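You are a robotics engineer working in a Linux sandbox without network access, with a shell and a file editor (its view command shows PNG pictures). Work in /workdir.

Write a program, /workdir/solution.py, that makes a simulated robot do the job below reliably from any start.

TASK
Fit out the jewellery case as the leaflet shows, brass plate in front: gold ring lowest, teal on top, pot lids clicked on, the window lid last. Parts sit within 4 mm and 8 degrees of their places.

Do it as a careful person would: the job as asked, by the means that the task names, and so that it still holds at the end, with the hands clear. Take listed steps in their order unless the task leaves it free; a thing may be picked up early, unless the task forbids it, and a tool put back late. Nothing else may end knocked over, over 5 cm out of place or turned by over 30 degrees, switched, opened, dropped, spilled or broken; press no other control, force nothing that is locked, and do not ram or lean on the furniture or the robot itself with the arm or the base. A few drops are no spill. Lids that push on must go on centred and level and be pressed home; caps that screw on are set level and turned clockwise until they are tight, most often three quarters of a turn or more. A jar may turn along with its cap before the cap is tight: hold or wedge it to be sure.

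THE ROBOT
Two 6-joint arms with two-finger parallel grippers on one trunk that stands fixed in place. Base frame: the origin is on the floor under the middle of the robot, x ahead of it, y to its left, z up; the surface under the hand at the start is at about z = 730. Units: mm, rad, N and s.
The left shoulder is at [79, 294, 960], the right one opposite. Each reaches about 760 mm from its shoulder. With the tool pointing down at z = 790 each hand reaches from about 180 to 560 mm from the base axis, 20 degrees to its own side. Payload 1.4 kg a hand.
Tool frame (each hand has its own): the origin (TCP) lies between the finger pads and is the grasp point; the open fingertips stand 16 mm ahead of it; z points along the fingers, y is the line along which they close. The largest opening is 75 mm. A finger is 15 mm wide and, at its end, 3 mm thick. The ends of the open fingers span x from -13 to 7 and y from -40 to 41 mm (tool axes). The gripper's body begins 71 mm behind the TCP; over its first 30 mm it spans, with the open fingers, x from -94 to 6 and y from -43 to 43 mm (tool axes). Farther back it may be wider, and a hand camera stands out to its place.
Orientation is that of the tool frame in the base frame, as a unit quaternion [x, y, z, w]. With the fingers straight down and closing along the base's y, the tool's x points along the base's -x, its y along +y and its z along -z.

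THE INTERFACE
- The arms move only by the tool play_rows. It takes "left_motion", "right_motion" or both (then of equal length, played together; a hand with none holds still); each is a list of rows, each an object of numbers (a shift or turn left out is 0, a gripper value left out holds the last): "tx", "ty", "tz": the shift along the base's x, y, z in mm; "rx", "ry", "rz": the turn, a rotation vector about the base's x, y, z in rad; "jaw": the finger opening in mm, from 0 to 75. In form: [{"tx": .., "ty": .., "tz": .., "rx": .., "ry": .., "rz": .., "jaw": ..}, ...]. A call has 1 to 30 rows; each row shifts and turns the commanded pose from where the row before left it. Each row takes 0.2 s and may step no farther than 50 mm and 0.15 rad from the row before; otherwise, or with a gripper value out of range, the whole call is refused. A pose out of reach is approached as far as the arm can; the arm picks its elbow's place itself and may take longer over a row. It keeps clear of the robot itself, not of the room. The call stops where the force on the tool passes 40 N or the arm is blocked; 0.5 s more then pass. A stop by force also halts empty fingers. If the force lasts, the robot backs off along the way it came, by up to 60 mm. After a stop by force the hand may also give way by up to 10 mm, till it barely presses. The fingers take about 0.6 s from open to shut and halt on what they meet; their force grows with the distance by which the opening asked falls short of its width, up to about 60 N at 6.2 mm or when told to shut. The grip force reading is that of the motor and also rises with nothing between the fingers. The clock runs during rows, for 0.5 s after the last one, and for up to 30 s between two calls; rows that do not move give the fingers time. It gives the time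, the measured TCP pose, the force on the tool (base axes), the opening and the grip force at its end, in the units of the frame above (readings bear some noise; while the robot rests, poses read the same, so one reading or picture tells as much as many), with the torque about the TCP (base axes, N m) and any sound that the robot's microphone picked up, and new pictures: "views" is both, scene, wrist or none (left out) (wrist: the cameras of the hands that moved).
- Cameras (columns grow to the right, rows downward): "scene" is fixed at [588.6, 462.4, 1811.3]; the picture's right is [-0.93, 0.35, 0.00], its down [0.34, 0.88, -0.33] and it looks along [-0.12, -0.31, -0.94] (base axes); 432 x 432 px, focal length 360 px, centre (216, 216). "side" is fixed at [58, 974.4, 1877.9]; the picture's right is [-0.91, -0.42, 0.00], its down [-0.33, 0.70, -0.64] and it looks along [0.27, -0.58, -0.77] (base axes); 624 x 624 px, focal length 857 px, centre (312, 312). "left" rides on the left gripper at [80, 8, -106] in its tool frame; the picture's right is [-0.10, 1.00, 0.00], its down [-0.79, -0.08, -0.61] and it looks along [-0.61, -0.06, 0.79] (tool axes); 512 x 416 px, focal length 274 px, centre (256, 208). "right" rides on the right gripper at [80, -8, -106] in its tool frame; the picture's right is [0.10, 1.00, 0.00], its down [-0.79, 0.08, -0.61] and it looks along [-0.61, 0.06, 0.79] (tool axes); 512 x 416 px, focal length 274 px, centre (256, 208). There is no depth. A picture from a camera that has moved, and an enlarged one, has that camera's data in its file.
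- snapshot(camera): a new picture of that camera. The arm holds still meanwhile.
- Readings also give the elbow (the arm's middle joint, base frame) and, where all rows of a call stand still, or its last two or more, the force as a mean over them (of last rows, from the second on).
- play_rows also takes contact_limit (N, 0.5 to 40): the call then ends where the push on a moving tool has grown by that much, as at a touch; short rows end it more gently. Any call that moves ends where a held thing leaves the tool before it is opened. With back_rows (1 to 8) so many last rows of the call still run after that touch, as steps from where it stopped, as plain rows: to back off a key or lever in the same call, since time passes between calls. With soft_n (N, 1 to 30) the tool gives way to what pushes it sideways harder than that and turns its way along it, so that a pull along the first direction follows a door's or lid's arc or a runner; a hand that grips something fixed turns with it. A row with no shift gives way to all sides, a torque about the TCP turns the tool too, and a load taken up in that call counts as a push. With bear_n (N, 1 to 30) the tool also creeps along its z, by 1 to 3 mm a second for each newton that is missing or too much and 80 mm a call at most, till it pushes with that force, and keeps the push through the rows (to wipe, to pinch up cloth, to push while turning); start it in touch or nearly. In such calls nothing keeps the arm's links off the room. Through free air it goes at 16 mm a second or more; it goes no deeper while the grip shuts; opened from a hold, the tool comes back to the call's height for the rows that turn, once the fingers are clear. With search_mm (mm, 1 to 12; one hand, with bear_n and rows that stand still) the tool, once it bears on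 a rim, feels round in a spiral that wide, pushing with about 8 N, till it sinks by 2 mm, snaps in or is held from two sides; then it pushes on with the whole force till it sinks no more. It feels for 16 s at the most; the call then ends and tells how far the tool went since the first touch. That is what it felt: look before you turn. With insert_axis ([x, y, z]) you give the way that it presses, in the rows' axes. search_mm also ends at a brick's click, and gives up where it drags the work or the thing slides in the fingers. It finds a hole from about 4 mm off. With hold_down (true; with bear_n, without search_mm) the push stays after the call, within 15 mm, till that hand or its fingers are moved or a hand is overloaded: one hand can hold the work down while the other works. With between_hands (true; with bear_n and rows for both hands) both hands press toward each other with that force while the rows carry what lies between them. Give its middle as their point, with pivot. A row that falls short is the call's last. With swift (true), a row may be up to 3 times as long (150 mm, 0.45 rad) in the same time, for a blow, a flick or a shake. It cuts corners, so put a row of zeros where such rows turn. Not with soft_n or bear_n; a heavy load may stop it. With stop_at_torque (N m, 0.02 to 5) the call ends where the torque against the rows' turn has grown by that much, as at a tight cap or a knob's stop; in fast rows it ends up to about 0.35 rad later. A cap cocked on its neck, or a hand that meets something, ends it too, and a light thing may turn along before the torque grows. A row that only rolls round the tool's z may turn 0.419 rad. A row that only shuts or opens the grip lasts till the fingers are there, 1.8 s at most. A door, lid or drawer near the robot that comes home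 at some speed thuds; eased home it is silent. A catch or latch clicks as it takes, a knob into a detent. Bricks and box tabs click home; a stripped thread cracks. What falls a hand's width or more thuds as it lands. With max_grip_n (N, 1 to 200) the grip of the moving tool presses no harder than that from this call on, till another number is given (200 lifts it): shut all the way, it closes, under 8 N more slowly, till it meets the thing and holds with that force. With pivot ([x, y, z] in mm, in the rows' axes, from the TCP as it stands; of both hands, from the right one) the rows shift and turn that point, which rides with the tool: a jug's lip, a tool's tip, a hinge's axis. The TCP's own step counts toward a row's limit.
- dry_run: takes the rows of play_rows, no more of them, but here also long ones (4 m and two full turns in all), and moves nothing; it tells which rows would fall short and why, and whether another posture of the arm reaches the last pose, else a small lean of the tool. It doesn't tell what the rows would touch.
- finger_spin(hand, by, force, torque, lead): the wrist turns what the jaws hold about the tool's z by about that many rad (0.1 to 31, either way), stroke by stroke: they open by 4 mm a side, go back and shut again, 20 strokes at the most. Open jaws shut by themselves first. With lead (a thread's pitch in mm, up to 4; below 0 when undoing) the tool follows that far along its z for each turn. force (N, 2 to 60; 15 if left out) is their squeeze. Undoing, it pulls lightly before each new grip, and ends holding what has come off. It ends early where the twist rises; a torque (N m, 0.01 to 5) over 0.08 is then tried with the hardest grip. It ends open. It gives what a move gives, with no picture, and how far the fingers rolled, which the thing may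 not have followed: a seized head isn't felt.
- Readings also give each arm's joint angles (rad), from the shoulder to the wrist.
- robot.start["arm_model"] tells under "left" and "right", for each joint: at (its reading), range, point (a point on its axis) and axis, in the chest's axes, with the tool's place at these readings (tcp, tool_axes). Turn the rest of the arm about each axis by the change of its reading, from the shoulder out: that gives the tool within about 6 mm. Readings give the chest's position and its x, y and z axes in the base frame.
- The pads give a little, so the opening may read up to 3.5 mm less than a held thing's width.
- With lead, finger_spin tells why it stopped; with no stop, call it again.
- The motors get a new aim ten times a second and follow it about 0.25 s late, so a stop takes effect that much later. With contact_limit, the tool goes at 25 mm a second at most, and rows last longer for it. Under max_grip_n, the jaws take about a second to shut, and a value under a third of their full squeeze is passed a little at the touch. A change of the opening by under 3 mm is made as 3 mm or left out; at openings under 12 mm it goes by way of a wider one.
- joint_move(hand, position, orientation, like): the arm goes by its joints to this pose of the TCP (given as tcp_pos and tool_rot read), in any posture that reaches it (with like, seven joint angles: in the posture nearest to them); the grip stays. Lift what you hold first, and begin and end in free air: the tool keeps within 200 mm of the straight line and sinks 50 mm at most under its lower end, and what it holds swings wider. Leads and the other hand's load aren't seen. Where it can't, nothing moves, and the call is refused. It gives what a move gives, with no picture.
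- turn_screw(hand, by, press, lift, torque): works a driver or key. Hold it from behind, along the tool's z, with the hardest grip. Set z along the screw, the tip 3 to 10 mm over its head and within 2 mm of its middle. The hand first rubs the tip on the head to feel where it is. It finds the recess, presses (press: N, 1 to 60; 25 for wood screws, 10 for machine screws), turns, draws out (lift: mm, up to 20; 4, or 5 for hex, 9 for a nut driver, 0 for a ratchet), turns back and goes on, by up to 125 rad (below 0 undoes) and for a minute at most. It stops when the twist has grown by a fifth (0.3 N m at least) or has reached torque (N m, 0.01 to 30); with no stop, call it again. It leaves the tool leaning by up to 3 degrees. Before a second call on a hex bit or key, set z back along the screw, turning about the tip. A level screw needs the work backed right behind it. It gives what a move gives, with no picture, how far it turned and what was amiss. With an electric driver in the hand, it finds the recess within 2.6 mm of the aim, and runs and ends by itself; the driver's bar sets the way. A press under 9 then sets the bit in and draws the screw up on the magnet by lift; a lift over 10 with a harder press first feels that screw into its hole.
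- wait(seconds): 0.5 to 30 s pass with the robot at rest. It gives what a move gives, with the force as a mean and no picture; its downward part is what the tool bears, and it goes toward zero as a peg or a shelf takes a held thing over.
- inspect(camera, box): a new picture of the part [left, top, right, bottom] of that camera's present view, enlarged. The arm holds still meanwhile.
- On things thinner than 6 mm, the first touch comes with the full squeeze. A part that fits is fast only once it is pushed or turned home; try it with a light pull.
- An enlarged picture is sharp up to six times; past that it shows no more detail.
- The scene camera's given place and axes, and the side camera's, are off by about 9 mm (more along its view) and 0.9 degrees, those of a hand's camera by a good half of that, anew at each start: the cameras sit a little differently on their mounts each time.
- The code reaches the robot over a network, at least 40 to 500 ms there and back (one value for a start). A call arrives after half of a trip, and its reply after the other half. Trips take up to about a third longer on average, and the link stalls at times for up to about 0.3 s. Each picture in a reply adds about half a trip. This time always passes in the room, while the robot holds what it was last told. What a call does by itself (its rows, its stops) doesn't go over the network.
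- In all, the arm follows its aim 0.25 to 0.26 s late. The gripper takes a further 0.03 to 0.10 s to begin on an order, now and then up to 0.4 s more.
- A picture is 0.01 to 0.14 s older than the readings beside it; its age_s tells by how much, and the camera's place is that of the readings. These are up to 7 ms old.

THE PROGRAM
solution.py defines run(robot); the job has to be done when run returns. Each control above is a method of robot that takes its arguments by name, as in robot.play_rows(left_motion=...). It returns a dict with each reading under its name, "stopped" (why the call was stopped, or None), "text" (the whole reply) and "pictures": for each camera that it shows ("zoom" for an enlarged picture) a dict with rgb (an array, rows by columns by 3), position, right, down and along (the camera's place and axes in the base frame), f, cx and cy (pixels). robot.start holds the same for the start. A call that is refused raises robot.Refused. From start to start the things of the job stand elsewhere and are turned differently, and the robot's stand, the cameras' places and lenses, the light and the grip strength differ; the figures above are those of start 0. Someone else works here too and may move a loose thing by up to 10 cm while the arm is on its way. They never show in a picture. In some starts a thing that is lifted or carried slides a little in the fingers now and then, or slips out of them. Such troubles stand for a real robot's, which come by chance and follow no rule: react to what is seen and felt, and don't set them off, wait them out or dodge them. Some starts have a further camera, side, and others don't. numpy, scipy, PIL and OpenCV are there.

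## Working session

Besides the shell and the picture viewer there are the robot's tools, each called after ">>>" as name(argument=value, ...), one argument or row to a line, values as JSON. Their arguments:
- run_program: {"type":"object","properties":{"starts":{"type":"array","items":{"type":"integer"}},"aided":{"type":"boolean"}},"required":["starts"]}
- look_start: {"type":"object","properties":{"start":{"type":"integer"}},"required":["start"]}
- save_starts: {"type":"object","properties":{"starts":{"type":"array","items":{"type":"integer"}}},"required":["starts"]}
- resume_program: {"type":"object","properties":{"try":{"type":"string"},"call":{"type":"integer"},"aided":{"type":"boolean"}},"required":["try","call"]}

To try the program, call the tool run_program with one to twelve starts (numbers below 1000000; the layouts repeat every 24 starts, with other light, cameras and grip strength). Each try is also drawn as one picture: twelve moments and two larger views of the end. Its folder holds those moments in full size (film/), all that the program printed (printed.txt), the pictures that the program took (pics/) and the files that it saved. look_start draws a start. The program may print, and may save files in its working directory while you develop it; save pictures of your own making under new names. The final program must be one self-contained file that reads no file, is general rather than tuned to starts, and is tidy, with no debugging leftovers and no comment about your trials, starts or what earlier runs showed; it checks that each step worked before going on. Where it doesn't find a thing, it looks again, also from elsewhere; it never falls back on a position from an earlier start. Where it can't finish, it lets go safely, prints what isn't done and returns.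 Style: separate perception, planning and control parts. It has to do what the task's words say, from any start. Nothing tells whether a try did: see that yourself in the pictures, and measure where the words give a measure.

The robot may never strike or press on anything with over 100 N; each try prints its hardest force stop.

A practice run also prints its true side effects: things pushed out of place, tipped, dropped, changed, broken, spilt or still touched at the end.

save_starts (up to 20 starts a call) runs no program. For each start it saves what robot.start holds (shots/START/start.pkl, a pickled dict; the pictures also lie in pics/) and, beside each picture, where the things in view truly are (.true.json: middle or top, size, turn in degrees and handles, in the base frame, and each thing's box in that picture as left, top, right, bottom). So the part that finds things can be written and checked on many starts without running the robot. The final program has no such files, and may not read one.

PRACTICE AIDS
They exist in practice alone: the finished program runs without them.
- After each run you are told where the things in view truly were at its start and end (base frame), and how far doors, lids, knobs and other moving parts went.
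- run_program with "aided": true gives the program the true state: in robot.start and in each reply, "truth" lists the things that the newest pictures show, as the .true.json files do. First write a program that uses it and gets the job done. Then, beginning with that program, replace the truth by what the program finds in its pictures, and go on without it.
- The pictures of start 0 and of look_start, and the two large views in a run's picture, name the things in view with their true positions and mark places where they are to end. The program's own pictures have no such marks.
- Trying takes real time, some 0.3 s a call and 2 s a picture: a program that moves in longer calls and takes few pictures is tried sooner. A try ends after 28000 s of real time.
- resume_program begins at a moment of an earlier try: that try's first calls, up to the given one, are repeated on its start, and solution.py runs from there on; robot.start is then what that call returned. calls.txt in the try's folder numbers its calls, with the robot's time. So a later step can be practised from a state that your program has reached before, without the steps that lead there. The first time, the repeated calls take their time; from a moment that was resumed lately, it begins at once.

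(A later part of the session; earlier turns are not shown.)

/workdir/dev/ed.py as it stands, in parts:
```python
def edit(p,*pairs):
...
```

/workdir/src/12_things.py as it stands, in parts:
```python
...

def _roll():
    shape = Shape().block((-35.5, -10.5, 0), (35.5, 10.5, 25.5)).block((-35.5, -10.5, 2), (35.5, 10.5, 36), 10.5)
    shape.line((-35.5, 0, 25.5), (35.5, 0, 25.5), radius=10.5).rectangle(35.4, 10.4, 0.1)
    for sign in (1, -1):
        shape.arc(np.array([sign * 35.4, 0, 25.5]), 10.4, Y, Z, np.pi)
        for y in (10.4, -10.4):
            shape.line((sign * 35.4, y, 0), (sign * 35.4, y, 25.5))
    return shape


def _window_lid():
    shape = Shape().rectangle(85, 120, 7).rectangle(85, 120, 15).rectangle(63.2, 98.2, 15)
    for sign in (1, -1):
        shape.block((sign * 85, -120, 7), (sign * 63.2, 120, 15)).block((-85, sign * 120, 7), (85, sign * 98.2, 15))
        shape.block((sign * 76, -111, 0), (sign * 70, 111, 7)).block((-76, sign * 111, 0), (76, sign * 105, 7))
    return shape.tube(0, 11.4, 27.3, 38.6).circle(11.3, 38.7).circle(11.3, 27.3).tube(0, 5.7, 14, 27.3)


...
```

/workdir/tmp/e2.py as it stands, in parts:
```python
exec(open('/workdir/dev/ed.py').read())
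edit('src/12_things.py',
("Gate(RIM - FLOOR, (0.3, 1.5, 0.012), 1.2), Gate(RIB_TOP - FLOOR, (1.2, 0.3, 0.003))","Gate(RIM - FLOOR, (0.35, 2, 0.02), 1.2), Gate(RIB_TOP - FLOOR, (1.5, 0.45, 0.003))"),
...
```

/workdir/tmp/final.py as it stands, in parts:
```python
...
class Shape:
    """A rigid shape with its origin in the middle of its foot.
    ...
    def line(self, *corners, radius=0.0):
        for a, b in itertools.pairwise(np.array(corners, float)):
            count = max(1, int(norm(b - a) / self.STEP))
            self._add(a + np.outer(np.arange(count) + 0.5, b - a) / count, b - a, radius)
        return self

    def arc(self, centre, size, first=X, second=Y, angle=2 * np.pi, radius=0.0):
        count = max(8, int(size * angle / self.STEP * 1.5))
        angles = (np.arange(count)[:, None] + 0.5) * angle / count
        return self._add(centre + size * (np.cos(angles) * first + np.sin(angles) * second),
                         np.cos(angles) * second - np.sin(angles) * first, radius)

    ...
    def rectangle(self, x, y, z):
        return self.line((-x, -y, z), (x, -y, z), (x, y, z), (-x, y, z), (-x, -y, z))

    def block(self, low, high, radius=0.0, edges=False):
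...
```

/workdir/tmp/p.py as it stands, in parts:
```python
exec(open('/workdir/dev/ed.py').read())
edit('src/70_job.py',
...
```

```bash
cd /workdir; cat src/60_hand.py src/20_arm.py
```

```text
# ============================================================================ control

STILL = np.zeros(6)
SHOULDER = np.eye(6)[1]


def surest_step(rows, error, allowed, scatter):
    """The joint step, with some of the allowed joints, that promises the least error given the scatter of a step."""
    def step_with(used):
        chosen = rows * used
        return np.linalg.solve(chosen.T @ chosen + np.eye(6) / 0.1 ** 2, chosen.T @ error)

    def promise(step):
        return np.sum((error - rows @ step) ** 2) + np.sum((rows * scatter(step) * (step != 0)) ** 2)

    return min(map(step_with, grid(*[range(1 + each) for each in allowed])[1:]), key=promise)


class Hand:
    """One arm with its gripper and camera. It is steered joint by joint, ahead of each joint's friction."""

    ROW_KEYS = ('tx', 'ty', 'tz', 'rx', 'ry', 'rz')
    ROW_GRAIN = np.repeat([10, 10000], 3)
    STIFFNESS = np.array([80, 80, 80, 10, 10, 10]) * 1e3
    JERK = np.array([0.4, 0.8, 2.5, 0.4, 0.4, 0.4]) / 1e3
    HOP_SCATTER = np.array([1.0, 4, 5, 1.5, 1.2, 1.5]) / 1e3
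    KICK = np.array([4, 9, 0, 2.5, 5, 3]) / 1e3

    def __init__(self, robot, side):
        self.robot, self.side = robot, side
        self.kinematics = Kinematics(robot.start, side)
        self.calibration = Calibration(self.kinematics, robot.start, side)
        self.friction = Friction(self.kinematics)
        self.motor = self.aim = self.kinematics.motor_angles(robot.start, side)
        self.command = self.kinematics.pose(self.aim)
        self.slack = self.heading = STILL
        self.kicks = {sign: self.KICK.copy() for sign in (1, -1)}
        self.snapped = False
        self.grasp = self.load = self.partner = None
        self.reply, self.picture = robot.start, robot.start['pictures'][side]

    @property
    def q(self):
        return self.calibration.links(self.motor, self.slack)

    @property
    def pose(self):
        return self.kinematics.pose(self.q)

    @property
    def gap(self):
        return self.reply[f'{self.side}_finger_gap']

    @property
    def holding(self):
        return bool(self.grasp) and self.gap > max(self.grasp.width - 4.8, self.grasp.width / 2)

    @property
    def cargo(self):
        """Points round the held part, in the tool frame."""
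        return apply(inverse(self.grasp.pose), self.load.shape.hull) if self.grasp else np.zeros((0, 3))

    @property
    def foot(self):
        """The middle of the held part's underside, in the tool frame."""
        return inverse(self.grasp.pose)[:3, 3]

    @property
    def force(self):
        return np.array(self.reply.get(f'{self.side}_mean force', self.reply[f'{self.side}_force']))

    @property
    def body(self):
        return Body(Gripper(self.gap), self.pose)

    def view(self):
        """What the hand's camera sees now."""
        if self.picture is None:
            self.picture = self.listen(self.robot.snapshot(camera=self.side))['pictures'][self.side]
        return View(self.picture, self.pose @ self.calibration.mount, [self.body])

    def closeup(self, point, width=135):
        """An enlarged view of about so many mm round a point."""
        plain = View(self.robot.start['pictures'][self.side], self.pose @ self.calibration.mount, [self.body])
        half = plain.size / 2 * min(width * plain.scale(point) / plain.size[0], 1)
        middle = plain.project(point).clip(half, plain.size - half)
        box = np.r_[middle - half, middle + half].round().astype(int).tolist()
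        return View(self.listen(self.robot.inspect(camera=self.side, box=box))['pictures']['zoom'], plain.camera, plain.hands)

    def aim_for(self, q, direction):
        """The motor aims that bring the links to q, moving in the given directions (0: stay)."""
        motor = q - self.calibration.bias(q - self.calibration.offset) + self.calibration.play * direction
        return motor + self.lead(q, direction)

    def lead(self, q, direction):
        """How far the aims must be ahead of the motors, for friction and for the weight of the held part."""
        lifting = self.kinematics.jacobian(q)[2] * self.load.kind.weight / self.STIFFNESS if self.load else 0
        return self.friction.lead(q, direction) + lifting

    def take_in(self, reply, direction=STILL):
        motor = self.kinematics.motor_angles(reply, self.side)
        drifted = np.clip(self.slack + (motor - self.motor) / np.maximum(self.calibration.play, 5e-4), -1, 1)
        self.reply, self.motor, self.slack = reply, motor, np.where(direction, direction, drifted)
        self.picture = (reply.get('pictures') or {}).get(self.side)
        self.listen(reply)

    def listen(self, reply):
        """Note whether the last that was heard of a lid was its snapping on."""
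        for sound in re.findall('snap|click|pop', ' '.join(re.findall('^heard:.*', reply['text'], re.MULTILINE))):
            self.snapped = self.partner.snapped = sound != 'pop'
        return reply

    def restart(self):
        """Give the robot the present posture as its aim, so that both count rows from the same pose again."""
        self.aim, self.heading = self.kinematics.confined(self.aim_for(self.q, STILL)), STILL
        self.command = pose = self.kinematics.pose(self.aim)
        log('   restart', self.side, pose[:3, 3]) #dev
        try:
            self.take_in(self.robot.joint_move(hand=self.side, position=pose[:3, 3].tolist(), like=list(self.reply[f'{self.side}_joint angles']),
                                               orientation=Rotation.from_matrix(pose[:3, :3]).as_quat().tolist()))
        except self.robot.Refused as refusal:
            raise Trouble(f'the {self.side} arm cannot go on: {refusal}') from refusal

    def play(self, aims, direction=STILL, jaw=None, look=False, **options):
        """Send one row for each set of motor aims, and take in the readings."""
        rows = []
        for aim in aims:
            self.aim = self.kinematics.confined(aim)
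            step = difference(self.kinematics.pose(self.aim), self.command)
            parts = int(max(norm(step[:3]) / 49, norm(step[3:]) / 0.148)) + 1
            step = np.round(step / parts * self.ROW_GRAIN) / self.ROW_GRAIN
            rows += [dict(zip(self.ROW_KEYS, step.tolist())) for _ in range(parts)]
            self.command = nudged(self.command, step * parts)
        if jaw is not None:
            rows[0]['jaw'] = float(np.clip(jaw, 0, 75))
        for first in range(0, len(rows), 30):
            shown = {'views': 'wrist'} if look and first + 30 >= len(rows) else {}
            reply = self.robot.play_rows(**{f'{self.side}_motion': rows[first:first + 30]}, **shown, **options)
            self.partner.take_in(reply)
            if reply['stopped'] or 'out of reach' in reply['text']:
                self.take_in(reply)
                self.restart()
                if reply['stopped']:
                    raise Trouble(f'the {self.side} arm stopped: {reply["stopped"]}')
                raise OutOfReach(f'the {self.side} arm fell short')
        self.take_in(reply, direction)

    def follow(self, path, speed=32.0, free=True, **options):
        """Move along a list of joint angles at about so many mm a row, easing in at the end."""
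        path = np.array([self.q, *path])
        poses = [self.kinematics.pose(q) for q in path]
        steps = np.array([difference(b, a) for a, b in itertools.pairwise(poses)])
        lengths = np.r_[0, np.cumsum(np.max([norm(steps[:, :3], axis=1), 280 * norm(steps[:, 3:], axis=1),
                                             200 * np.abs(np.diff(path, axis=0)).max(1)], axis=0) + 1e-6)]
        left, stride = [0.0], min(speed, 3.0)
        while left[-1] + 1.3 * stride < lengths[-1]:
            left.append(left[-1] + stride)
            stride = min(speed, stride * 1.9, (lengths[-1] - left[-1]) / 2 + 3)
        rows = np.array([np.interp(lengths[-1] - np.array(left[::-1]), lengths, column) for column in path.T]).T
        aims = [self.aim_for(path[0], 0.8 * np.sign(rows[0] - path[0]) * (np.abs(rows[0] - path[0]) > 0.002))]
        direction, mark, run = STILL, path[0], STILL
        for q in rows:
            moved = np.abs(q - mark) > 0.002
            heading = np.where(moved, np.sign(q - mark), direction)
            run = np.where(heading == direction, run, 0) + np.abs(q - mark) * moved
            direction, mark = heading, np.where(moved, q, mark)
            aims.append(self.aim_for(q, direction))
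        self.heading = direction
        self.play(aims + aims[-1:], direction * (run > 0.006), **options)
        if free and np.abs(self.q - path[-1]).max() < 0.025:
            if self.load and self.load.kind.weight > 1: log('   leads', direction * (run > 0.015), 1e3 * (self.aim - self.motor - self.lead(self.q, direction)), self.kinematics.jacobian(self.q)[2] / 80) #dev
            self.friction.learn(self.q, direction * (run > 0.015), self.aim - self.motor - self.lead(self.q, direction))

    def go(self, poses, **options):
        """Move the tool through a list of poses."""
        self.follow([self.kinematics.nearest(pose) for pose in poses], **options)

    def travel(self, poses, **options):
        """Move through free air, and make sure of arriving."""
        try:
            self.go(poses, **options)
            if np.abs(self.q - self.kinematics.nearest(poses[-1])).max() < 0.035:
                return
            log('   off goal', (self.q - self.kinematics.solve(poses[-1])[0]) * 1e3) #dev
            self.restart()
        except OutOfReach:
            pass
        self.go(straight(self.pose, poses[-1]), **options)

    def set_jaw(self, opening, **options):
        self.play([self.aim], jaw=opening, **options)

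    def relax(self):
        """Stop pressing on whatever the tool touches."""
        self.heading = STILL
        self.play([self.aim_for(self.q, STILL)] * 2)

    def rise(self):
        """Stop pressing, and draw the hand straight up to where it can travel."""
        self.relax()
        self.go(straight(self.pose, hover_over(shift(Z * 10) @ self.pose, self.cargo)), speed=12, free=False)

    def miss(self, goal, point):
        """By how much the tool is off a goal: the shift that a point of it lacks, and the turn."""
        return np.r_[apply(goal, point) - apply(self.pose, point), difference(goal, self.pose)[3:]]

    def creep(self, goal, point, tolerance):
        """Make one small step to a goal, weighing the miss of a point on the tool and the turn by a tolerance.

        A joint that goes on in its last direction makes a surer step than one that has to turn round, and
        the elbow moves in jerks, so of all sets of joints the one is used that promises the least miss.
        """
        q, error = self.q, self.miss(goal, point) / tolerance
        rows = self.kinematics.jacobian(q, apply(self.pose, point)) / np.array(tolerance)[:, None]
        step = surest_step(rows, error, [1] * 6, lambda each: self.JERK + 0.6 * self.friction.NOISE * (np.sign(each) != self.heading))
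        step /= max(1, np.abs(step).max() / 0.06)
        direction = np.sign(step)
        fresh = self.aim_for(q + step, direction * np.where(np.abs(step) < 0.008, 0.9, 1.0))
        aim = np.where((direction == self.heading) | (direction == 0), self.aim + step, fresh)
        self.heading = np.where(direction, direction, self.heading)
        # The robot ignores very small steps, so the shoulder is rocked within its friction on the way.
        self.play([aim - SHOULDER * 0.012 * (self.heading[1] or 1), aim, aim])

    def hop(self, step):
        """Turn joints by small angles, one after the other and each from rest, while friction holds the others."""
        direction, start = np.sign(step), self.motor
        stroke = step + self.calibration.play * (direction - self.slack) * np.abs(direction)
        kicks = np.where(direction > 0, self.kicks[1], -self.kicks[-1])
        rest = start + self.lead(self.q, STILL)
        driven = start + stroke + self.lead(self.q, direction) + kicks
        aims = [rest]
        for joint in np.eye(6, dtype=bool)[direction != 0]:
            rest = rest + stroke * joint
            aims += [np.where(joint, driven, rest)] * 3 + [rest]
        self.heading = STILL
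        self.play(aims)
        _hops.append((_R.calls, self.side, step, stroke, self.motor - start, kicks)) #dev
        made = (self.motor - start) * direction
        shortfall = np.clip(np.abs(stroke) - made, -0.006, 0.006) + 0.002 * (made < 0.25 * np.abs(stroke))
        for sign, learnt in self.kicks.items():
            learnt += 0.35 * shortfall * (direction == sign) * (1 - SHOULDER)
            learnt.clip(self.KICK - 0.011, self.KICK + 0.011, out=learnt)

    def poise(self, goal, point, weights, tolerance, height):
        """Hold a point on the tool at a height from which the shoulder alone will swing it to a goal.

        The weights turn the miss that it would have there into shares of what is allowed. The last corrections are
        made without the shoulder and the elbow, which cannot make fine steps. Tells whether none was needed.
        """
        q = self.kinematics.nearest(goal)
        start = self.kinematics.pose(q + SHOULDER * height / self.kinematics.jacobian(q, apply(goal, point))[2, 1])
        for count in range(8):
            miss, rows = self.miss(start, point), self.kinematics.jacobian(self.q, apply(self.pose, point))
            at_goal = weights @ (np.eye(6) - np.outer(rows[:, 1], np.eye(6)[2]) / rows[2, 1])
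            error, effects = at_goal @ miss, at_goal @ rows
            log('   poise', error, '%.1f' % miss[2]) #dev
            if np.abs(error).max() < (1 if count else 1.3) and -5 < miss[2] < 1.2:
                return count == 0
            step = surest_step(effects, error, [1, 0, 0, 1, 1, not self.load.kind.round], lambda _: self.HOP_SCATTER)
            lack = miss[2] - rows[2] @ step
            if np.abs(error - effects @ step).max() < 0.95 and np.abs(step).max() < 0.03:
                self.hop(step + SHOULDER * lack / rows[2, 1] * (not -5 < lack < 1.2))
            else:
                self.creep(start, point, tolerance)
        return False

    def swing(self, point, level):
        """Lower a point on the tool to a level by the shoulder alone, until it is held up; gives how far it is short."""
        for extra in (0, 0.004, 0.009):
            here = apply(self.pose, point)
            if here[2] < level + 1.2:
                break
            self.hop(SHOULDER * ((level - here[2]) / self.kinematics.jacobian(self.q, here)[2, 1] + extra))
        return apply(self.pose, point)[2] - level

    def trim(self, goal, point, tolerance, tries=5):
        """Bring a point on the tool to where it is at the goal."""
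        for _ in range(tries):
            if np.abs(self.miss(goal, point) / tolerance).max() < 1:
                break
            self.creep(goal, point, tolerance)
        log('   trim', _, self.miss(goal, point) * [1, 1, 1, 1e3, 1e3, 1e3]) #dev

    def sink(self, goal, point, tolerance, stride=4.0):
        """Lower a point on the tool to its goal step by step, until it is held up; gives how far it is short."""
        height = least = -self.miss(goal, point)[2]
        waits = 0
        while height > 1.2 and waits < 3:
            stage = shift(Z * max(height - (3 if waits else stride), 0)) @ goal
            self.creep(stage, point, tolerance)
            height = -self.miss(goal, point)[2]
            log('   sink %.1f' % height, self.miss(stage, point) * [1, 1, 1, 1e3, 1e3, 1e3], self.force[2]) #dev
            waits = 0 if height < least - 1 else waits + 1 + (self.force[2] > 6.5)
            least = min(least, height)
        return height

    def press(self, force):
        """Push down with the fingertips, with a further force that grows slowly; it leans half as much as they do."""
        push = force * unit(self.pose[:3, 2] - Z)
        change = self.kinematics.jacobian(self.q, apply(self.pose, Gripper.TIP * Z))[:3].T @ push / self.STIFFNESS
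        self.play([self.aim + share * change for share in (0.25, 0.5, 0.75, 1, 1, 1)])

# ============================================================================ models of the arms

JOINTS = [0, 1, 3, 4, 5, 6]
STAND_TOP = 876.0


def _spin(axis, angles):
    """Rotation matrices about one coordinate axis for an array of angles."""
    i, j = (axis + 1) % 3, (axis + 2) % 3
    out = np.zeros(np.shape(angles) + (3, 3))
    out[..., axis, axis] = 1
    out[..., i, i] = out[..., j, j] = np.cos(angles)
    out[..., j, i] = np.sin(angles)
    out[..., i, j] = -out[..., j, i]
    return out


def stand_room(points):
    """How far points are from where the robot halts before its own stand: the top plate and the two pedestals on it."""
    x, y, z = np.moveaxis(points, -1, 0)
    plate = np.max([x - 163, z - STAND_TOP, np.abs(y) - 450], axis=0)
    return np.minimum(plate, np.maximum(np.hypot(x - 60, np.abs(y) - 300) - 75, z - 1060))


class Kinematics:
    """A yaw joint, three pitch joints, a side joint and a roll joint, solved in closed form.

    Angles are counted right-handed from the pose with arm and tool pointing straight up.
    """

    ZERO = np.array([0, 0, 0, 0, np.pi / 2, 0])

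    def __init__(self, start, side):
        model = start['arm_model'][side]
        points = np.array(model['point'])[JOINTS] + np.round(start['chest position'])
        axes = unit(np.array(model['axis'])[JOINTS])
        motion, at, along = np.eye(4), [], []
        for point, axis, angle in zip(points, axes, self.ZERO - np.array(model['at'])[JOINTS]):
            at.append(apply(motion, point))
            along.append(motion[:3, :3] @ axis)
            motion = motion @ turn(axis * angle, point)
        tcp = apply(motion, model['tcp'] + np.round(start['chest position']))
        wrist = np.r_[at[5][:2], at[4][2]]
        self.signs = np.sign(np.sum(along * np.array([Z, Y, Y, Y, X, Z]), axis=1))
        self.limits = np.sort(self.angles(np.array(model['range']).T), axis=0)
        self.base = np.r_[at[0][:2], at[1][2]]
        self.links = np.diff([self.base, at[1], at[2], at[3], wrist, tcp], axis=0) * [1, 0, 1]
        self.straight = -np.arctan2(self.links[2, 0], self.links[2, 2])

    def angles(self, readings):
        return (np.asarray(readings)[..., JOINTS] - self.ZERO) * self.signs

    def chain(self, q):
        """The tool pose, a point on each joint axis, and the axes."""
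        rotation, point, points, axes = np.eye(3), self.base, [], []
        for axis, angle, link in zip((2, 1, 1, 1, 0, 2), q, (0, 1, 2, 3, None, 4)):
            points.append(point)
            axes.append(rotation[:, axis])
            rotation = rotation @ _spin(axis, angle)
            if link is not None:
                point = point + rotation @ self.links[link]
        return frame(rotation, point), np.array(points), np.array(axes)

    def pose(self, q):
        return self.chain(q)[0]

    def jacobian(self, q, point=None):
        pose, points, axes = self.chain(q)
        point = pose[:3, 3] if point is None else point
        return np.vstack([np.cross(axes, point - points).T, axes.T])

    def solve(self, poses):
        """Elbow-up joint angles for one pose or many, and how far they are from any limit."""
        rotation = poses[..., :3, :3]
        wrist = poses[..., :3, 3] - rotation @ self.links[4] - self.base
        heading = np.arctan2(wrist[..., 1], wrist[..., 0])
        local = _spin(2, -heading) @ rotation
        pitch = np.arctan2(local[..., 0, 2], local[..., 2, 2]) % (2 * np.pi)
        out = np.hypot(wrist[..., 0], wrist[..., 1]) - self.links[0, 0] - self.links[3, 2] * np.sin(pitch)
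        up = wrist[..., 2] - self.links[3, 2] * np.cos(pitch)
        upper, fore = norm(self.links[1]), norm(self.links[2])
        cosine = (out ** 2 + up ** 2 - upper ** 2 - fore ** 2) / (2 * upper * fore)
        bend = np.arccos(np.clip(cosine, -1, 1))
        shoulder = np.arctan2(out, up) - np.arctan2(fore * np.sin(bend), upper + fore * np.cos(bend))
        elbow = bend + self.straight
        q = np.stack([heading, shoulder, elbow, pitch - shoulder - elbow,
                      -np.arcsin(np.clip(local[..., 1, 2], -1, 1)),
                      np.arctan2(local[..., 1, 0], local[..., 1, 1])], -1)
        room = np.minimum(q - self.limits[0], self.limits[1] - q).min(-1)
        return q, np.minimum(room, np.where(cosine < 1, bend - 0.2, 0.8 - cosine))

    def confined(self, q):
        """The nearest joint angles that the arm can be told to take."""
        low = self.limits[0].copy()
        low[2] = self.straight + 0.1
        return np.clip(q, low + 0.005, self.limits[1] - 0.005)

    def nearest(self, pose):
        """Joint angles for a pose; where it is out of reach, the tool leans as little as will bring it there."""
        across = unit(np.cross(Z, pose[:3, 3] - self.base))
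        q, room = self.solve(pose)
        if room < 0.03:
            leans = np.array(sorted(span(0.6, 0.01), key=abs))
            q, room = self.solve(np.array([turn(across * lean, pose[:3, 3]) @ pose for lean in leans]))
            q = q[np.argmax(np.minimum(room, 0.03) - 0.1 * np.abs(leans))]
        return self.confined(q)

    def limbs(self, q):
        """Balls, as centre and radius, that cover the arm and its hand."""
        pose, points, _ = self.chain(q)
        spine = np.vstack([np.linspace(a, b, 7) for a, b in itertools.pairwise(points[1:5])])
        return np.vstack([np.c_[spine, np.full(len(spine), 50)], np.pad(apply(pose, Gripper(75).skin()[::5]), ((0, 0), (0, 1)), constant_values=8)])

    def weight_torques(self, q):
        """Roughly what the arm's own weight puts on each joint, in N m."""
        pose, points, axes = self.chain(q)
        masses = [(1.3, points[1:3].mean(0), 2), (1.0, points[2:4].mean(0), 3), (0.6, points[3:5].mean(0), 4),
                  (0.25, apply(pose, [-44, 0, -130]), 5), (0.7, apply(pose, [-40, 0, -80]), 6)]
        torques = np.zeros(6)
        for mass, centre, carriers in masses:
            lever = centre - points[:carriers]
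            torques[:carriers] += 0.00981 * mass * (lever[:, 0] * axes[:carriers, 1] - lever[:, 1] * axes[:carriers, 0])
        return torques

    def motor_angles(self, reply, side):
        """The joint readings, sharpened by the finer readings of the tool and the elbow."""
        q = self.angles(reply[f'{side}_joint angles'])
        tool = frame(Rotation.from_quat(reply[f'{side}_tool_rot']).as_matrix(), reply[f'{side}_tcp_pos'])
        pose, points, _ = self.chain(q)
        rows = np.vstack([self.jacobian(q), self.jacobian(q, points[2])[:3] * [1, 1, 0, 0, 0, 0], np.eye(6)])
        misses = np.r_[difference(tool, pose), reply[f'{side}_elbow'] - points[2], np.zeros(6)]
        noise = np.repeat([0.12, 0.0009, 0.15, 0.0006], [3, 3, 3, 6])
        return q + np.linalg.lstsq(rows / noise[:, None], misses / noise, rcond=None)[0]
```

```bash
cd /workdir; cat src/40_survey.py; sed -n 275,283p src/70_job.py; cat dev/exe.py dev/exs.py tmp/t.py
```

```text
def find_fingers(view, hand):
    """The fit of the open fingers in the hand's own picture."""
    shape, tool = Gripper(hand.gap).edges(), hand.pose
    bare = View(hand.picture, view.camera)
    offsets = grid(span(9, 1), span(9, 1), span(12, 3)) @ view.camera[:3, :3].T
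    scores = bare.match(bare.outline(shape, tool), offsets, 1.5)
    prior = belief([5, 5, 5, 0.008, 0.008, 0.008])
    return refine([bare], shape, shift(offsets[scores.argmax()]) @ tool, prior, expected=tool)


def find_case(view, guess, reach, swing, shape=CASE):
    """The fit of the case near a guess, in a picture whose camera may be some degrees off."""
    tile = min(reach, 60)
    poses = [shift([x, y, 0]) @ guess @ turn(Z * yaw)
             for x, y in grid(*[span(reach, 2 * tile)] * 2) for yaw in span(swing, 0.05)]
    found = sweep([view], shape, poses, grid(span(tile, 3), span(tile, 3), [0]), 3, keep=6)
    prior = belief([40, 40, 25, 0.1, 0.1, 0.1])
    fits = [refine([view], shape, pose, prior, reaches=(12, 9, 6, 4, 3, 2.5)) for _, pose in found]
    return max(fits, key=lambda fit: fit.support * fit.count / (fit.count + 60))



# Glare can wash a colour out, so it counts for little where a part is expected anyway.
GLARE = 0.3


def appraise(view, part, fit, others, doubt):
    """How surely a fitted pose is that of the part, from 0 to 1: by its edges, less a doubt if the colour is wrong."""
    core = apply(fit.pose, part.shape.core)
    seen = view.sees(core, others, border=1)
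    if seen.sum() < 5:
        return 0.0
    colour = view.likeness(part.colour, core[seen]).mean()
    return fit.support * fit.count / (fit.count + 8) * (1 - doubt * max(0.0, 1 - colour / 0.7))


def locate(view, part, guess, reach, others, swing=0.0, doubt=1.0):
    """The best fit of a part that rests within so many mm and rad of a guess, and its score."""
    scale, size = view.scale(guess[:3, 3]), part.kind.radius
    step = max(1.5 / scale, reach / 14)
    centre = apply(guess, part.shape.core.mean(0))
    poses = [turn(Z * yaw, centre) @ guess for yaw in span(swing * (not part.kind.round or tilt_of(guess) > 0.15), 2.5 * step / size)]
    prior = belief([10, 10, 4, part.kind.wobble, part.kind.wobble, 0.15])
    fits = settle([view], part.shape, poses, grid(span(reach, step), span(reach, step), span(4, 4)), step, prior, others)
    return max(((appraise(view, part, fit, others, doubt), fit) for fit in fits), key=lambda item: item[0])


def surroundings(pose):
    """The area of the table, as a pose and half sizes, into which a thing may have been moved."""
    return standing(*pose[:2, 3], MAT, np.arctan2(pose[1, 0], pose[0, 0])), (120, 120)


def view_worth(views, points, others):
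    """How well each view shows each group of points."""
    return np.array([view.sees(points.reshape(-1, 3), others).reshape(points.shape[:2]).mean(1) ** 3 * view.scale(points.mean(1))
                     for view in views])


def hunches(views, part, area, swing, others):
    """Poses, best first, at which edges and colour suggest a part in an area (pose, half sizes) of the table."""
    kind, (middle, halves) = part.kind, area
    tile, step = np.clip(kind.radius, 40, 100), np.clip(kind.radius / 15, 2, 4)
    spots = apply(middle, grid(span(halves[0] + tile / 2, tile), span(halves[1] + tile / 2, tile), [0]))
    worth = view_worth(views, spots[:, None] + grid(span(tile / 2, tile / 2), span(tile / 2, tile / 2), [15]), others)
    yaws = span(swing, min(2.5 * step / kind.radius, 0.6))
    attitudes = np.array([standing(0, 0, 0, yaw_of(middle) + yaw) @ rest for rest in kind.rests for yaw in yaws
                          if tilt_of(rest) > 0.1 or abs(yaw) <= np.pi / len(kind.twins)])
    cores = apply(attitudes, part.shape.core[:24])
    coarse, fine = (grid(span(tile / 2, each), span(tile / 2, each), [0]) for each in (min(10, kind.radius / 3), step))
    found = []
    for spot, worths in zip(spots, worth.T):
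        for view in [views[k] for k in np.argsort(-worths)[:2] if worths[k] > 0.2]:
            if view.likeness(part.colour, spot + coarse + cores[0, :4, None]).max() < 0.5:
                continue
            colours = view.likeness(part.colour, spot + cores[:, None] + coarse[:, None]).mean(2).max(1)
            for k in np.flatnonzero(colours > max(0.4, 0.8 * colours.max())):
                outline = view.outline(part.shape, shift(spot) @ attitudes[k], spacing=5.0)
                scores = (view.match(outline, fine, max(1, round(step * view.scale(spot)))) / (len(outline.points) + 12)
                          * np.minimum(view.likeness(part.colour, spot + cores[k] + fine[:, None]).mean(1) / 0.7, 1))
                found.append((scores.max(), shift(spot + fine[scores.argmax()]) @ attitudes[k]))
    return [pose for score, pose in sorted(found, key=lambda item: -item[0]) if score > 0.1]


def overlap(part, pose, bodies):
    """The share of a part at a pose that would be inside other bodies."""
    core = apply(pose, part.shape.core)
    return max([np.mean(body.distance(core, 2) < 0.5) for body in bodies], default=0)


def candidates(views, part, area, swing, others, count):
    """Scores and poses of the likeliest finds of a part, each tested in the views that show it best."""
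    tried, found = [], []
    for pose in hunches(views, part, area, swing, others):
        rivals = [other for other in tried if norm(apply(other, part.shape.core.mean(0)) - apply(pose, part.shape.core.mean(0))) < 20]
        if len(tried) >= count or len(rivals) >= len(part.kind.rests) or any(abs(tilt_of(other) - tilt_of(pose)) < 0.5 for other in rivals):
            continue
        tried.append(pose)
        worths = view_worth(views, apply(pose, part.shape.core[None, :30]), others)[:, 0]
        best = [k for k in np.argsort(-worths)[:3] if worths[k] > max(0.2, 0.4 * worths.max())]
        results = [locate(views[k], part, pose, 10, others, 3 / part.kind.radius) for k in best]
        if results:
            scores = np.array([score for score, _ in results])
            found.append(((scores.max() + scores.mean()) / 2, results[(scores * worths[best] ** 0.3).argmax()][1].pose))
    return found


def find_parts(views, scene, parts, area, swing=np.pi):
    """Give those of the parts a pose that the views show in an area of the table; returns the others."""
    for part in parts:
        part.pose = None
    others, finds = [Body(CASE, scene.case)], []
    for _, alike in itertools.groupby(parts, lambda part: (part.kind, part.colour)):
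        alike = list(alike)
        finds += [(score, pose, alike) for score, pose in candidates(views, alike[0], area, swing, others, 2 + 2 * len(alike) * len(alike[0].kind.rests))]
    for score, pose, alike in sorted(finds, key=lambda item: -item[0]):
        if alike: log('  find', alike[0].name, round(score * 100), pose[:3, 3], round(tilt_of(pose) / DEG)) #dev
        if alike and score > 0.42 and overlap(alike[0], pose, scene.bodies()) < 0.2 and not scene.within_case(pose):
            alike.pop(0).pose = pose
    return [part for part in parts if part.pose is None]


def fit_case(views, scene, others=(), but=None, reach=12):
    """The fit of the case with its contents, within so many mm of where it was last seen."""
    shape, prior = scene.filled_case(but), belief([8, 8, 6, 0.015, 0.015, 0.03])
    poses = [scene.case @ turn(Z * yaw) for yaw in span(reach / 400, 0.03)]
    fits = settle(views[:1], shape, poses, grid(span(reach, 1.5), span(reach, 1.5), span(min(reach, 6), 3)), 1.5, prior, others, keep=2)
    best = max(fits, key=lambda fit: fit.support)
    return refine(views, shape, best.pose, prior, others, reaches=(3.5, 2.5)) if len(views) > 1 else best


def fit_seated(views, part, others):
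    """The fit of a part in the case, at its last pose or else aside of it or higher up, and its score."""
    lean = 0.03 if part.kind.round else 0.1
    prior, results = belief([6, 6, 3, lean, lean, 0.1]), []
    for reach, heights, step in ((4, [0, 3], 1.0), (14, np.arange(0, 37, 3), 1.5)):
        poses = [part.pose @ turn(Z * yaw) for yaw in span(0.02 * reach * (not part.kind.round), 2.5 * step / part.kind.radius)]
        fits = settle(views, part.shape, poses, grid(span(reach, step), span(reach, step), heights), step, prior, others)
        results += [(max(appraise(view, part, fit, others, GLARE) for view in views), fit) for fit in fits]
        if max(score for score, _ in results) > 0.5:
            break
    return max(results, key=lambda item: item[0])


def brings_pot(views, lid, scene):
    """Whether the pot of a lifted lid hangs on it rather than stands in the case."""
    pot, prior = lid.onto[0], belief([1.5, 1.5, 3, 0.05, 0.05, 0.1])
    stands, hangs = (refine(views, pot.shape, pose, prior, scene.bodies(but=pot), reaches=(6, 4, 3)).support
                     for pose in (pot.pose, lid.pose @ inverse(LIDDED)))
    return hangs > stands + 0.1


def fit_load(views, part, tool, guess, others, slide):
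    """The fit of a held part that may have slid by some mm between the pads, and its score."""
    poses = [turn(tool[:3, 1] * angle, tool[:3, 3]) @ guess for angle in span(slide / 35, 2.0 / part.kind.radius)]
    prior = belief([2.5, 0.5, 2.5, 0.015, 0.06, 0.02], tool)
    fits = [refine(views, part.shape, guess, prior, others, reaches=(6, 4, 3, 2.5))]
    fits += settle(views, part.shape, poses, grid(span(slide, 1), [0], span(slide, 1)) @ tool[:3, :3].T, 1, prior, others, keep=2)
    best = int(np.argmax([fit.support + 0.02 * (fit is fits[0]) for fit in fits]))
    return max(appraise(view, part, fits[best], others, GLARE) for view in views), fits[best]
            raise Trouble(f'the fingers did not get down beside the {part.name}')
        hand.set_jaw(0, max_grip_n=part.kind.squeeze)
        log('  gap', hand.gap, 'of', width, hand.reply[hand.side + '_gripper_force']) #dev
        if not width - 4.8 < hand.gap < width + 2.5:
            raise Trouble(f'the fingers did not close on the {part.name}')
        hand.grasp, hand.load, part.inside, part.racked = move.grasp, part, False, False
        part.failures.pop()
        hand.rise()

exec(open('/workdir/dev/rv.py').read())
EX=pickle.load(open('/workdir/tmp/exs.pkl','rb'))
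def mkview(e):
    f,cam,foc,ce,hands=e['view']
    return View(dict(rgb=cv2.imread(f)[:,:,::-1],f=foc,cx=ce[0]+.5,cy=ce[1]+.5),cam,[Body(Gripper(g),q) for q,g in hands])
def cases(word):
    prev=None
    for e in EX:
        if word not in e['name']: continue
        sc=scene_from(e['state']);views=[mkview(e)]
        if prev and prev['run']==e['run'] and prev['idx']==e['idx'] and e['call']-prev['call']<=5 and not prev.get('second'):
            v=mkview(prev);v.move(sc.case@inverse(prev['state']['case']));views.insert(0,v);e['second']=True
        prev=e
        yield e,sc,sc.parts[e['idx']],views
def midstep(part,pose,sc):
    goal=nearest_twin(part.kind,sc.case@part.place,pose);m=(part.shape.bounds[0]+part.shape.bounds[1])/2
    return np.r_[apply(pose,m)-apply(goal,m),difference(pose,goal)[3:]/DEG]
"""collect examine entries -> tmp/exs.pkl"""
exec(open('/workdir/dev/rv.py').read())
out=[]
for d in sorted(glob.glob('/workdir/runs/03[345]_*')):
    name=d.split('/')[-1]
    try: R=Run(name)
    except Exception as e: print(name,e);continue
    seen={}
    for k in R.K:
        if not k[0].startswith('examine'): continue
        nm=k[0][8:]
        if not any(w in nm for w in('roll','pillow','pot','post')) or 'lid' in nm: continue
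        seen[nm]=seen.get(nm,0)+1
        if seen[nm]>14: continue
        tag,views,sc,gr=R.entry(k[1])
        v=views[1];cands=[p for p in sc.parts if p.name==nm and p.inside]
        if not cands: continue
        p=min(cands,key=lambda p:norm(v.project(apply(p.pose,15*Z))-v.size/2))
        out.append(dict(run=name,call=k[1],name=nm,idx=sc.parts.index(p),state=k[3],view=(v.file,v.camera,v.focal,v.centre,k[2][1][4])))
    print(name,len(out),flush=True)
pickle.dump(out,open('/workdir/tmp/exs.pkl','wb'))
exec(open('/workdir/dev/rv.py').read())
def mk(x,arg=None):
    L,W,H,r,b=x;s=Shape().block((-35.5,-10.5,0),(35.5,10.5,27)).block((-35.5,-10.5,2),(35.5,10.5,36),9)
    s=Shape();s.blocks=Shape().block((-L,-W,0),(L,W,H-r)).block((-L,-W,2),(L,W,H),r).blocks
    s.STEP=2.03
    s.rectangle(L-.1,W-.1,.1)
    for sg in(1,-1):
        s.line((-L,sg*(W-r),H-r),(L,sg*(W-r),H-r),radius=r)
        for e in(1,-1):
            s.arc(np.array([e*(L-.1),sg*(W-r),H-r]),r-.1,sg*Y,Z,np.pi/2);s.line((e*(L-.1),sg*(W-.1),0),(e*(L-.1),sg*(W-.1),H-r))
        s.line((sg*(L-.1),r-W,H-.1),(sg*(L-.1),W-r,H-.1))
    return s
G=[];x0=[35.5,10.5,36,9,0]
for run in '034_start109','034_start107','034_start112','034_start97','034_start116','034_start115':
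  R=Run(run)
  for k in R.K:
    if k[0]!='pick ring roll': continue
    tag,views,sc,gr=R.entry(k[1]);v=views[0]
    p=min([p for p in sc.parts if p.kind is ROLL and not p.inside],key=lambda p:norm(v.project(apply(p.pose,15*Z))-v.size/2))
    f=refine([v],mk(x0),p.pose,belief([5,5,5,.05,.05,.1]),reaches=(7,6,4,3,2.5))
    G.append(dict(views=[(v,None,[])],pose=f.pose,expected=f.pose,prior=belief([9,9,9,.1,.1,.1])))
np.set_printoptions(precision=2)
bundle(mk,x0,[.001,1,2,2,1],G,iters=6,reach=[5,4,4,3,3,3])
```

```bash
cd /workdir; cp -r src src_v3; cat src/30_view.py; cat dev/rv.py
```

```text
# ============================================================================ perception

Outline = namedtuple('Outline', 'points pixels normals index')
Fit = namedtuple('Fit', 'pose support count information')

OPPONENT = np.array([[0.33, 0.34, 0.33], [0.8, -0.8, 0], [0.35, 0.35, -0.7]], np.float32)

# Hue in degrees, how far it may be off, and the ranges of saturation and of brightness.
COLOURS = {'pink': (-27, 17, (0.22, 0.85), (0.15, 2)), 'blue': (226, 20, (0.36, 2), (0.1, 2)),
           'red': (0, 12, (0.38, 2), (0.08, 2)), 'green': (150, 26, (0.3, 2), (0.08, 2)),
           'gold': (42, 20, (0.3, 2), (0.05, 2)), 'teal': (188, 20, (0.3, 2), (0.1, 2)),
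           'white': (0, 999, (-1, 0.22), (0.45, 2)), 'silver': (0, 999, (-1, 0.27), (-1, 2)),
           'black': (0, 999, (-1, 0.4), (-1, 0.52)), 'pine': (41, 22, (0.15, 2), (0.2, 2)),
           'walnut': (13, 16, (0.22, 2), (0.08, 2))}


def _edge_weight(contrast):
    return contrast ** 2 / (contrast ** 2 + 0.05 ** 2)


def _percent(shares):
    return np.round(100 * shares).astype(np.int8)


class View:
    """One picture, the pose of its camera, and the hands that are in its foreground."""

    def __init__(self, picture, camera, hands=()):
        self.rgb, self.camera, self.hands = picture['rgb'], camera, list(hands)
        self.focal, self.centre = picture['f'], np.array([picture['cx'], picture['cy']]) - 0.5
        self.size = np.array(self.rgb.shape[1::-1])
        self.channels = self.rgb.astype(np.float32) @ OPPONENT.T
        self._edge_maps, self._colour_maps = {}, {}

    def project(self, points):
        local = apply(inverse(self.camera), points)
        return self.focal * local[..., :2] / np.maximum(local[..., 2:], 1.0) + self.centre

    def sees(self, points, others=(), border=5):
        """Which points are in the picture and not hidden by the hands or other bodies."""
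        pixels = self.project(points)
        seen = ((pixels > border) & (pixels < self.size - border - 1)).all(-1)
        for body in [*others, *self.hands]:
            seen[seen] = ~body.hides(points[seen], self.camera[:3, 3])
        return seen

    def move(self, motion):
        """Correct the place of the camera and of the hands."""
        self.camera, self.hands = motion @ self.camera, [Body(hand.shape, motion @ hand.pose) for hand in self.hands]

    def scale(self, points):
        """Pixels to the mm at these points."""
        return self.focal / norm(points - self.camera[:3, 3], axis=-1)

    def likeness(self, colour, points):
        """How well the picture matches a named colour at each point, from 0 to 1."""
        if colour not in self._colour_maps:
            hue, *levels = cv2.split(cv2.cvtColor(self.rgb.astype(np.float32) / 255, cv2.COLOR_RGB2HSV))
            middle, spread, *ranges = COLOURS[colour]
            match = np.exp(-(wrap(hue - middle, 360) / spread) ** 4)
            for level, (low, high) in zip(levels, ranges):
                match *= np.clip(np.minimum(level - low, high - level) / 0.12 + 0.5, 0, 1)
            self._colour_maps[colour] = np.pad(_percent(match[1:-1, 1:-1]), 1)
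        column, row = np.moveaxis(self.project(points).round().clip(0, self.size - 1).astype(int), -1, 0)
        return self._colour_maps[colour][row, column] / 100

    def outline(self, shape, pose, others=(), spacing=4.0):
        """Evenly spread points on the edges that a shape would show at a pose."""
        spine, along, radius = apply(pose, shape.ridges[:, :3]), shape.ridges[:, 3:6] @ pose[:3, :3].T, shape.ridges[:, 6:]
        index = np.r_[np.arange(len(spine)), np.flatnonzero(radius)]
        sign = np.where(np.arange(len(index)) < len(spine), 1, -1)[:, None]
        spine, along, radius = spine[index], along[index], radius[index]
        sight = self.camera[:3, 3] - spine
        across = np.cross(sight, along)
        sine = np.minimum(radius / (norm(across, axis=1, keepdims=True) + 1e-9), 1)
        points = spine + radius * (sign * unit(across) * np.sqrt(1 - sine ** 2) + np.cross(along, unit(across)) * sine)
        pixels = self.project(points)
        heading = unit(self.project(points + 0.1 * along) - pixels)
        cells = pixels // spacing @ [4, 4000] + np.arctan2(heading[:, 1], heading[:, 0]) % np.pi // 0.8
        keep = np.flatnonzero(norm(across, axis=1) > 0.2 * norm(sight, axis=1))
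        keep = keep[self.sees(points[keep], [Body(shape, pose), *others])]
        keep = keep[np.unique(cells[keep], return_index=True)[1]]
        return Outline(points[keep], pixels[keep], heading[keep, ::-1] * [-1, 1], index[keep])

    def edges_near(self, pixels, normals, reach):
        """The four clearest edges on a line through each pixel: their offsets and weights."""
        steps = np.arange(-reach - 3, reach + 3.01, 0.5)
        profile = 0
        for aside in (-1.5, 0, 1.5):
            at = (pixels + aside * normals[:, ::-1] * [-1, 1])[:, None] + steps[:, None] * normals[:, None]
            profile += cv2.remap(self.channels, at.astype(np.float32), None, cv2.INTER_CUBIC,
                                 borderMode=cv2.BORDER_REPLICATE) / 3
        slope = 2 * norm(gaussian_filter1d(profile, 1.2, axis=1, order=1), axis=2)
        contrast = slope / (gaussian_filter1d(profile[..., 0], 3, axis=1) + 25)
        peaks = np.zeros(slope.shape, bool)
        peaks[:, 5:-5] = (slope[:, 5:-5] >= slope[:, 4:-6]) & (slope[:, 5:-5] > slope[:, 6:-4])
        contrast *= peaks & (contrast > 0.015)
        row, best = np.arange(len(slope))[:, None], np.argsort(-contrast, axis=1)[:, :4].clip(1, len(steps) - 2)
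        before, top, after = (slope[row, best + k] for k in (-1, 0, 1))
        fraction = ((before - after) / np.minimum(before - 2 * top + after, -1e-6)).clip(-1, 1)
        return steps[best] + fraction / 4, _edge_weight(contrast[row, best])

    def sensitivity(self, points, normals, pivot):
        """How far outline points move along their normals when the body is nudged about a pivot."""
        local = apply(inverse(self.camera), points)
        depth = local[:, 2:]
        pull = np.c_[normals, -np.sum(normals * local[:, :2], axis=1, keepdims=True) / depth] * self.focal / depth
        pull = pull @ self.camera[:3, :3].T
        return np.c_[pull, np.cross(points - pivot, pull)]

    def edge_maps(self, blur):
        """For eight directions, how clearly an edge faces that way at each pixel, in percent."""
        if blur not in self._edge_maps:
            smooth = cv2.GaussianBlur(self.channels, (0, 0), blur)
            dx, dy = cv2.Sobel(smooth, -1, 1, 0) / 8, cv2.Sobel(smooth, -1, 0, 1) / 8
            xx, xy, yy = (np.einsum('ijk,ijk->ij', a, b) for a, b in ((dx, dx), (dx, dy), (dy, dy)))
            angles = np.arange(8, dtype=np.float32)[:, None, None] * np.pi / 4
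            slopes = np.sqrt(np.abs((xx + yy) / 2 + (xx - yy) / 2 * np.cos(angles) + xy * np.sin(angles)))
            clear = np.tanh((slopes - np.roll(slopes, 4, axis=0)) * blur / (smooth[..., 0] + 25) / 0.07)
            clear[:, [0, -1]] = clear[:, :, [0, -1]] = 0
            self._edge_maps[blur] = _percent(np.maximum(clear, -0.3))
        return self._edge_maps[blur]

    def match(self, outline, offsets, blur):
        """How well the outline lies on edges when it is shifted by each of the offsets."""
        points = apply(inverse(self.camera), outline.points).astype(np.float32)
        moves = (offsets @ self.camera[:3, :3]).astype(np.float32)
        scale = np.float32(self.focal) / np.maximum(points[:, 2] + moves[:, 2:], 1)
        column, row = (np.clip((points[:, k] + moves[:, k, None]) * scale + np.float32(self.centre[k] + 0.5),
                               0, int(self.size[k] - 1)).astype(np.int32) for k in (0, 1))
        direction = (np.arctan2(outline.normals[:, 1], outline.normals[:, 0]) * 8 / np.pi).round().astype(int) % 8
        return self.edge_maps(blur)[direction, row, column].sum(1) / 100


def belief(sigmas, pose=np.eye(4)):
    """The information matrix of a pose that is known to within sigmas along and about the axes of a frame."""
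    axes = np.kron(np.eye(2), pose[:3, :3])
    return axes @ np.diag(np.array(sigmas, float) ** -2) @ axes.T


def refine(views, shape, pose, prior, others=(), expected=None, reaches=(7, 4, 3, 2.5)):
    """Pull a shape's outline onto the edges in some pictures, held toward the expected pose by a prior.

    The reaches tell how many pixels away an edge is sought in each round.
    """
    expected = pose if expected is None else expected
    for reach in reaches:
        outlines = [(view, view.outline(shape, pose, others)) for view in views]
        pieces = [(*view.edges_near(outline.pixels, outline.normals, reach), view.sensitivity(outline.points, outline.normals, pose[:3, 3]))
                  for view, outline in outlines if len(outline.points) >= 8]
        if not pieces:
            return Fit(pose, 0.0, 0, np.zeros((6, 6)))
        offsets, weights, rows = map(np.vstack, zip(*pieces))
        sigma, step, back = reach / 2 - 0.55, np.zeros(6), difference(expected, pose)
        for _ in range(8):
            agreement = weights * np.exp(-0.5 * ((offsets - (rows @ step)[:, None]) / sigma) ** 2)
            share = agreement / (agreement.sum(1, keepdims=True) + 0.15)
            information = rows.T @ (rows * share.sum(1, keepdims=True)) / (2 * sigma) ** 2
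            step = np.linalg.solve(information + prior, rows.T @ (share * offsets).sum(1) / (2 * sigma) ** 2 + prior @ back)
        pose = nudged(pose, step)
    return Fit(pose, agreement.max(1).mean(), len(rows), information)


def sweep(views, shape, poses, offsets, step, others=(), keep=3):
    """The best few distinct combinations of the given poses and of offsets that are a step apart, with their scores."""
    found = []
    for pose in poses:
        outlines = [view.outline(shape, pose, others, spacing=5.0) for view in views]
        scores = sum(view.match(outline, offsets, max(1.5, round(0.9 * step * view.scale(pose[:3, 3])))) for view, outline in zip(views, outlines))
        scores /= sum(len(outline.points) for outline in outlines) + 12
        for _ in range(keep):
            best = scores.argmax()
            found.append((scores[best], shift(offsets[best]) @ pose))
            scores[norm(offsets - offsets[best], axis=1) < 3 * step] = -1
    return sorted(found, key=lambda item: -item[0])[:keep]


def settle(views, shape, poses, offsets, step, prior, others=(), keep=3):
    """Fits of a shape, refined from the likeliest of the given poses and offsets."""
    found = sweep(views, shape, poses, offsets, step, others, keep)
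    pixels = step * max(view.scale(poses[0][:3, 3]) for view in views)
    reaches = [reach for reach in (16, 10, 6) if reach < 4 * pixels] + [4, 3, 2.5]
    return [refine(views, shape, pose, prior, others, reaches=reaches) for score, pose in found if score >= found[0][0] - 0.15 * abs(found[0][0])]
"""helpers to replay kept views"""
exec(open('/workdir/dev/lib.py').read())
_src=open('/workdir/dev/harness.py').read()
exec(_src[_src.index('def scene_from'):_src.index('def light')])
class Run:
    def __init__(s,name):
        s.d=glob.glob(f'/workdir/runs/{name}*')[0];s.K=pickle.load(open(s.d+'/kept.pkl','rb'))
        s.P=[(f[:-5]+'.png',json.load(open(f))) for f in sorted(glob.glob(s.d+'/pics/*.json'),key=lambda f:(int(f.split('/')[-1].split('_')[0]),f)) if '/000_' not in f]
    def entry(s,call):
        tag,c,vs,st,gr=min(s.K,key=lambda k:abs(k[1]-call));views=[]
        frac=c/s.K[-1][1]
        for vc,cam,f,ce,hands in vs:
            cands=[(abs(i/len(s.P)-frac)*60+norm(np.array(j['position'])-cam[:3,3])/10+1e3*(abs(j['f']-f)+abs(j['cx']-.5-ce[0])+abs(j['cy']-.5-ce[1])>.3),i) for i,(p,j) in enumerate(s.P)]
            i=min(cands)[1];p,j=s.P[i];j=dict(j,rgb=cv2.imread(p)[:,:,::-1]);views.append(View(j,cam,[Body(Gripper(g),q) for q,g in hands]));views[-1].file=p
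        return tag,views,scene_from(st),gr
```

```bash
cd /workdir; cat > tmp/e1.py <<'EOF'
exec(open('/workdir/dev/ed.py').read())
edit('src/12_things.py',
(("def _roll():","def _window_lid():"),'''def _roll():
    """A block whose two long upper edges are rounded."""
    shape = Shape().block((-35.5, -10.5, 0), (35.5, 10.5, 27)).block((-35.5, -10.5, 2), (35.5, 10.5, 36), 9).rectangle(35.4, 10.4, 0.1)
    for sign in (1, -1):
        shape.line((-35.5, sign * 1.5, 27), (35.5, sign * 1.5, 27), radius=9).line((sign * 35.4, -1.5, 35.9), (sign * 35.4, 1.5, 35.9))
        for x in (35.4, -35.4):
            shape.arc(np.array([x, sign * 1.5, 27]), 8.9, sign * Y, Z, np.pi / 2).line((x, sign * 10.4, 0), (x, sign * 10.4, 27))
    return shape


'''))
EOF
cat dev/ed.py; python3 tmp/e1.py; sed -n 48,62p src/12_things.py; cat dev/mk.py; head -20 dev/lib.py
```

```text
def edit(p,*pairs):
    p='/workdir/'+p;s=open(p).read()
    for a,b in pairs:
        if isinstance(a,tuple):
            i=s.index(a[0]);j=s.index(a[1],i) if a[1] else len(s);s=s[:i]+b+s[j:]
        else:
            assert a in s,(p,a);s=s.replace(a,b)
    open(p,'w').write(s)
    shape = Shape().block((-35.5, -10.5, 0), (35.5, 10.5, 27)).block((-35.5, -10.5, 2), (35.5, 10.5, 36), 9).rectangle(35.4, 10.4, 0.1)
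    for sign in (1, -1):
        shape.line((-35.5, sign * 1.5, 27), (35.5, sign * 1.5, 27), radius=9).line((sign * 35.4, -1.5, 35.9), (sign * 35.4, 1.5, 35.9))
        for x in (35.4, -35.4):
            shape.arc(np.array([x, sign * 1.5, 27]), 8.9, sign * Y, Z, np.pi / 2).line((x, sign * 10.4, 0), (x, sign * 10.4, 27))
    return shape


def _window_lid():
    shape = Shape().rectangle(85, 120, 7).rectangle(85, 120, 15).rectangle(63.2, 98.2, 15)
    for sign in (1, -1):
        shape.block((sign * 85, -120, 7), (sign * 63.2, 120, 15)).block((-85, sign * 120, 7), (85, sign * 98.2, 15))
        shape.block((sign * 76, -111, 0), (sign * 70, 111, 7)).block((-76, sign * 111, 0), (76, sign * 105, 7))
    return shape.tube(0, 11.4, 27.3, 38.6).circle(11.3, 38.7).circle(11.3, 27.3).tube(0, 5.7, 14, 27.3)

"""mk.py [stop=K] [from=RUN:K] [extra.py]  -> solution.py with the dev harness"""
import sys,glob,base64,zlib,pickle,py_compile
s=''.join(open(f).read() for f in sorted(glob.glob('/workdir/src/*.py')));stop=99;state='';extra=''
for a in sys.argv[1:]:
    if a.startswith('stop='): stop=int(a[5:])
    elif a.startswith('from='):
        run,k=a[5:].split(':');run=glob.glob(f'/workdir/runs/{run}*')[0];raw=open(f'{run}/ck{k}.pkl','rb').read();state=base64.b64encode(zlib.compress(raw)).decode();print('resume',run,'call',pickle.loads(raw)['calls'])
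    else: extra+=open(a).read()
open('/workdir/solution.py','w').write(s+open('/workdir/dev/harness.py').read()+f'\nSTOP={stop}\nSTATE={state!r}\n'+extra)
py_compile.compile('/workdir/solution.py',doraise=True)
import glob,pickle,sys,time,json
for _f in sorted(glob.glob('/workdir/src/*.py')): exec(compile(open(_f).read(),_f,'exec'))
def log(*a): print(*a)
np.set_printoptions(precision=1,suppress=True,linewidth=200)
def draw(view,items,k=2,box=None):
    im=cv2.resize(np.ascontiguousarray(view.rgb[:,:,::-1]),None,fx=k,fy=k,interpolation=cv2.INTER_CUBIC)
    for o in items:
        for p in (o.pixels if hasattr(o,'pixels') else o): cv2.circle(im,tuple(int(round(((c+.5)*k-.5)*16)) for c in p),14,(0,255,255),-1,cv2.LINE_AA,4)
    if box is not None:
        b=(np.array(box)*k).astype(int).clip(0);im=im[b[1]:b[3],b[0]:b[2]]
    return im
def mont(ims,cols,f='/workdir/tmp/m.png',w=None):
    if w: ims=[cv2.resize(i,(w,max(1,i.shape[0]*w//i.shape[1])),interpolation=cv2.INTER_AREA if w<i.shape[1] else cv2.INTER_CUBIC) for i in ims]
    H=max(i.shape[0] for i in ims);W=max(i.shape[1] for i in ims)
    ims=[np.pad(i,((0,H-i.shape[0]+2),(0,W-i.shape[1]+2),(0,0))) for i in ims]
    while len(ims)%cols: ims.append(ims[0]*0)
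    cv2.imwrite(f,np.vstack([np.hstack(ims[i:i+cols]) for i in range(0,len(ims),cols)]))
def label(im,t):
    im=np.ascontiguousarray(im);cv2.putText(im,t,(3,14),0,.5,(0,0,0),3);cv2.putText(im,t,(3,14),0,.5,(255,255,255),1);return im
def bundle(make,x0,xsig,groups,iters=4,reach=3,log=print):
```

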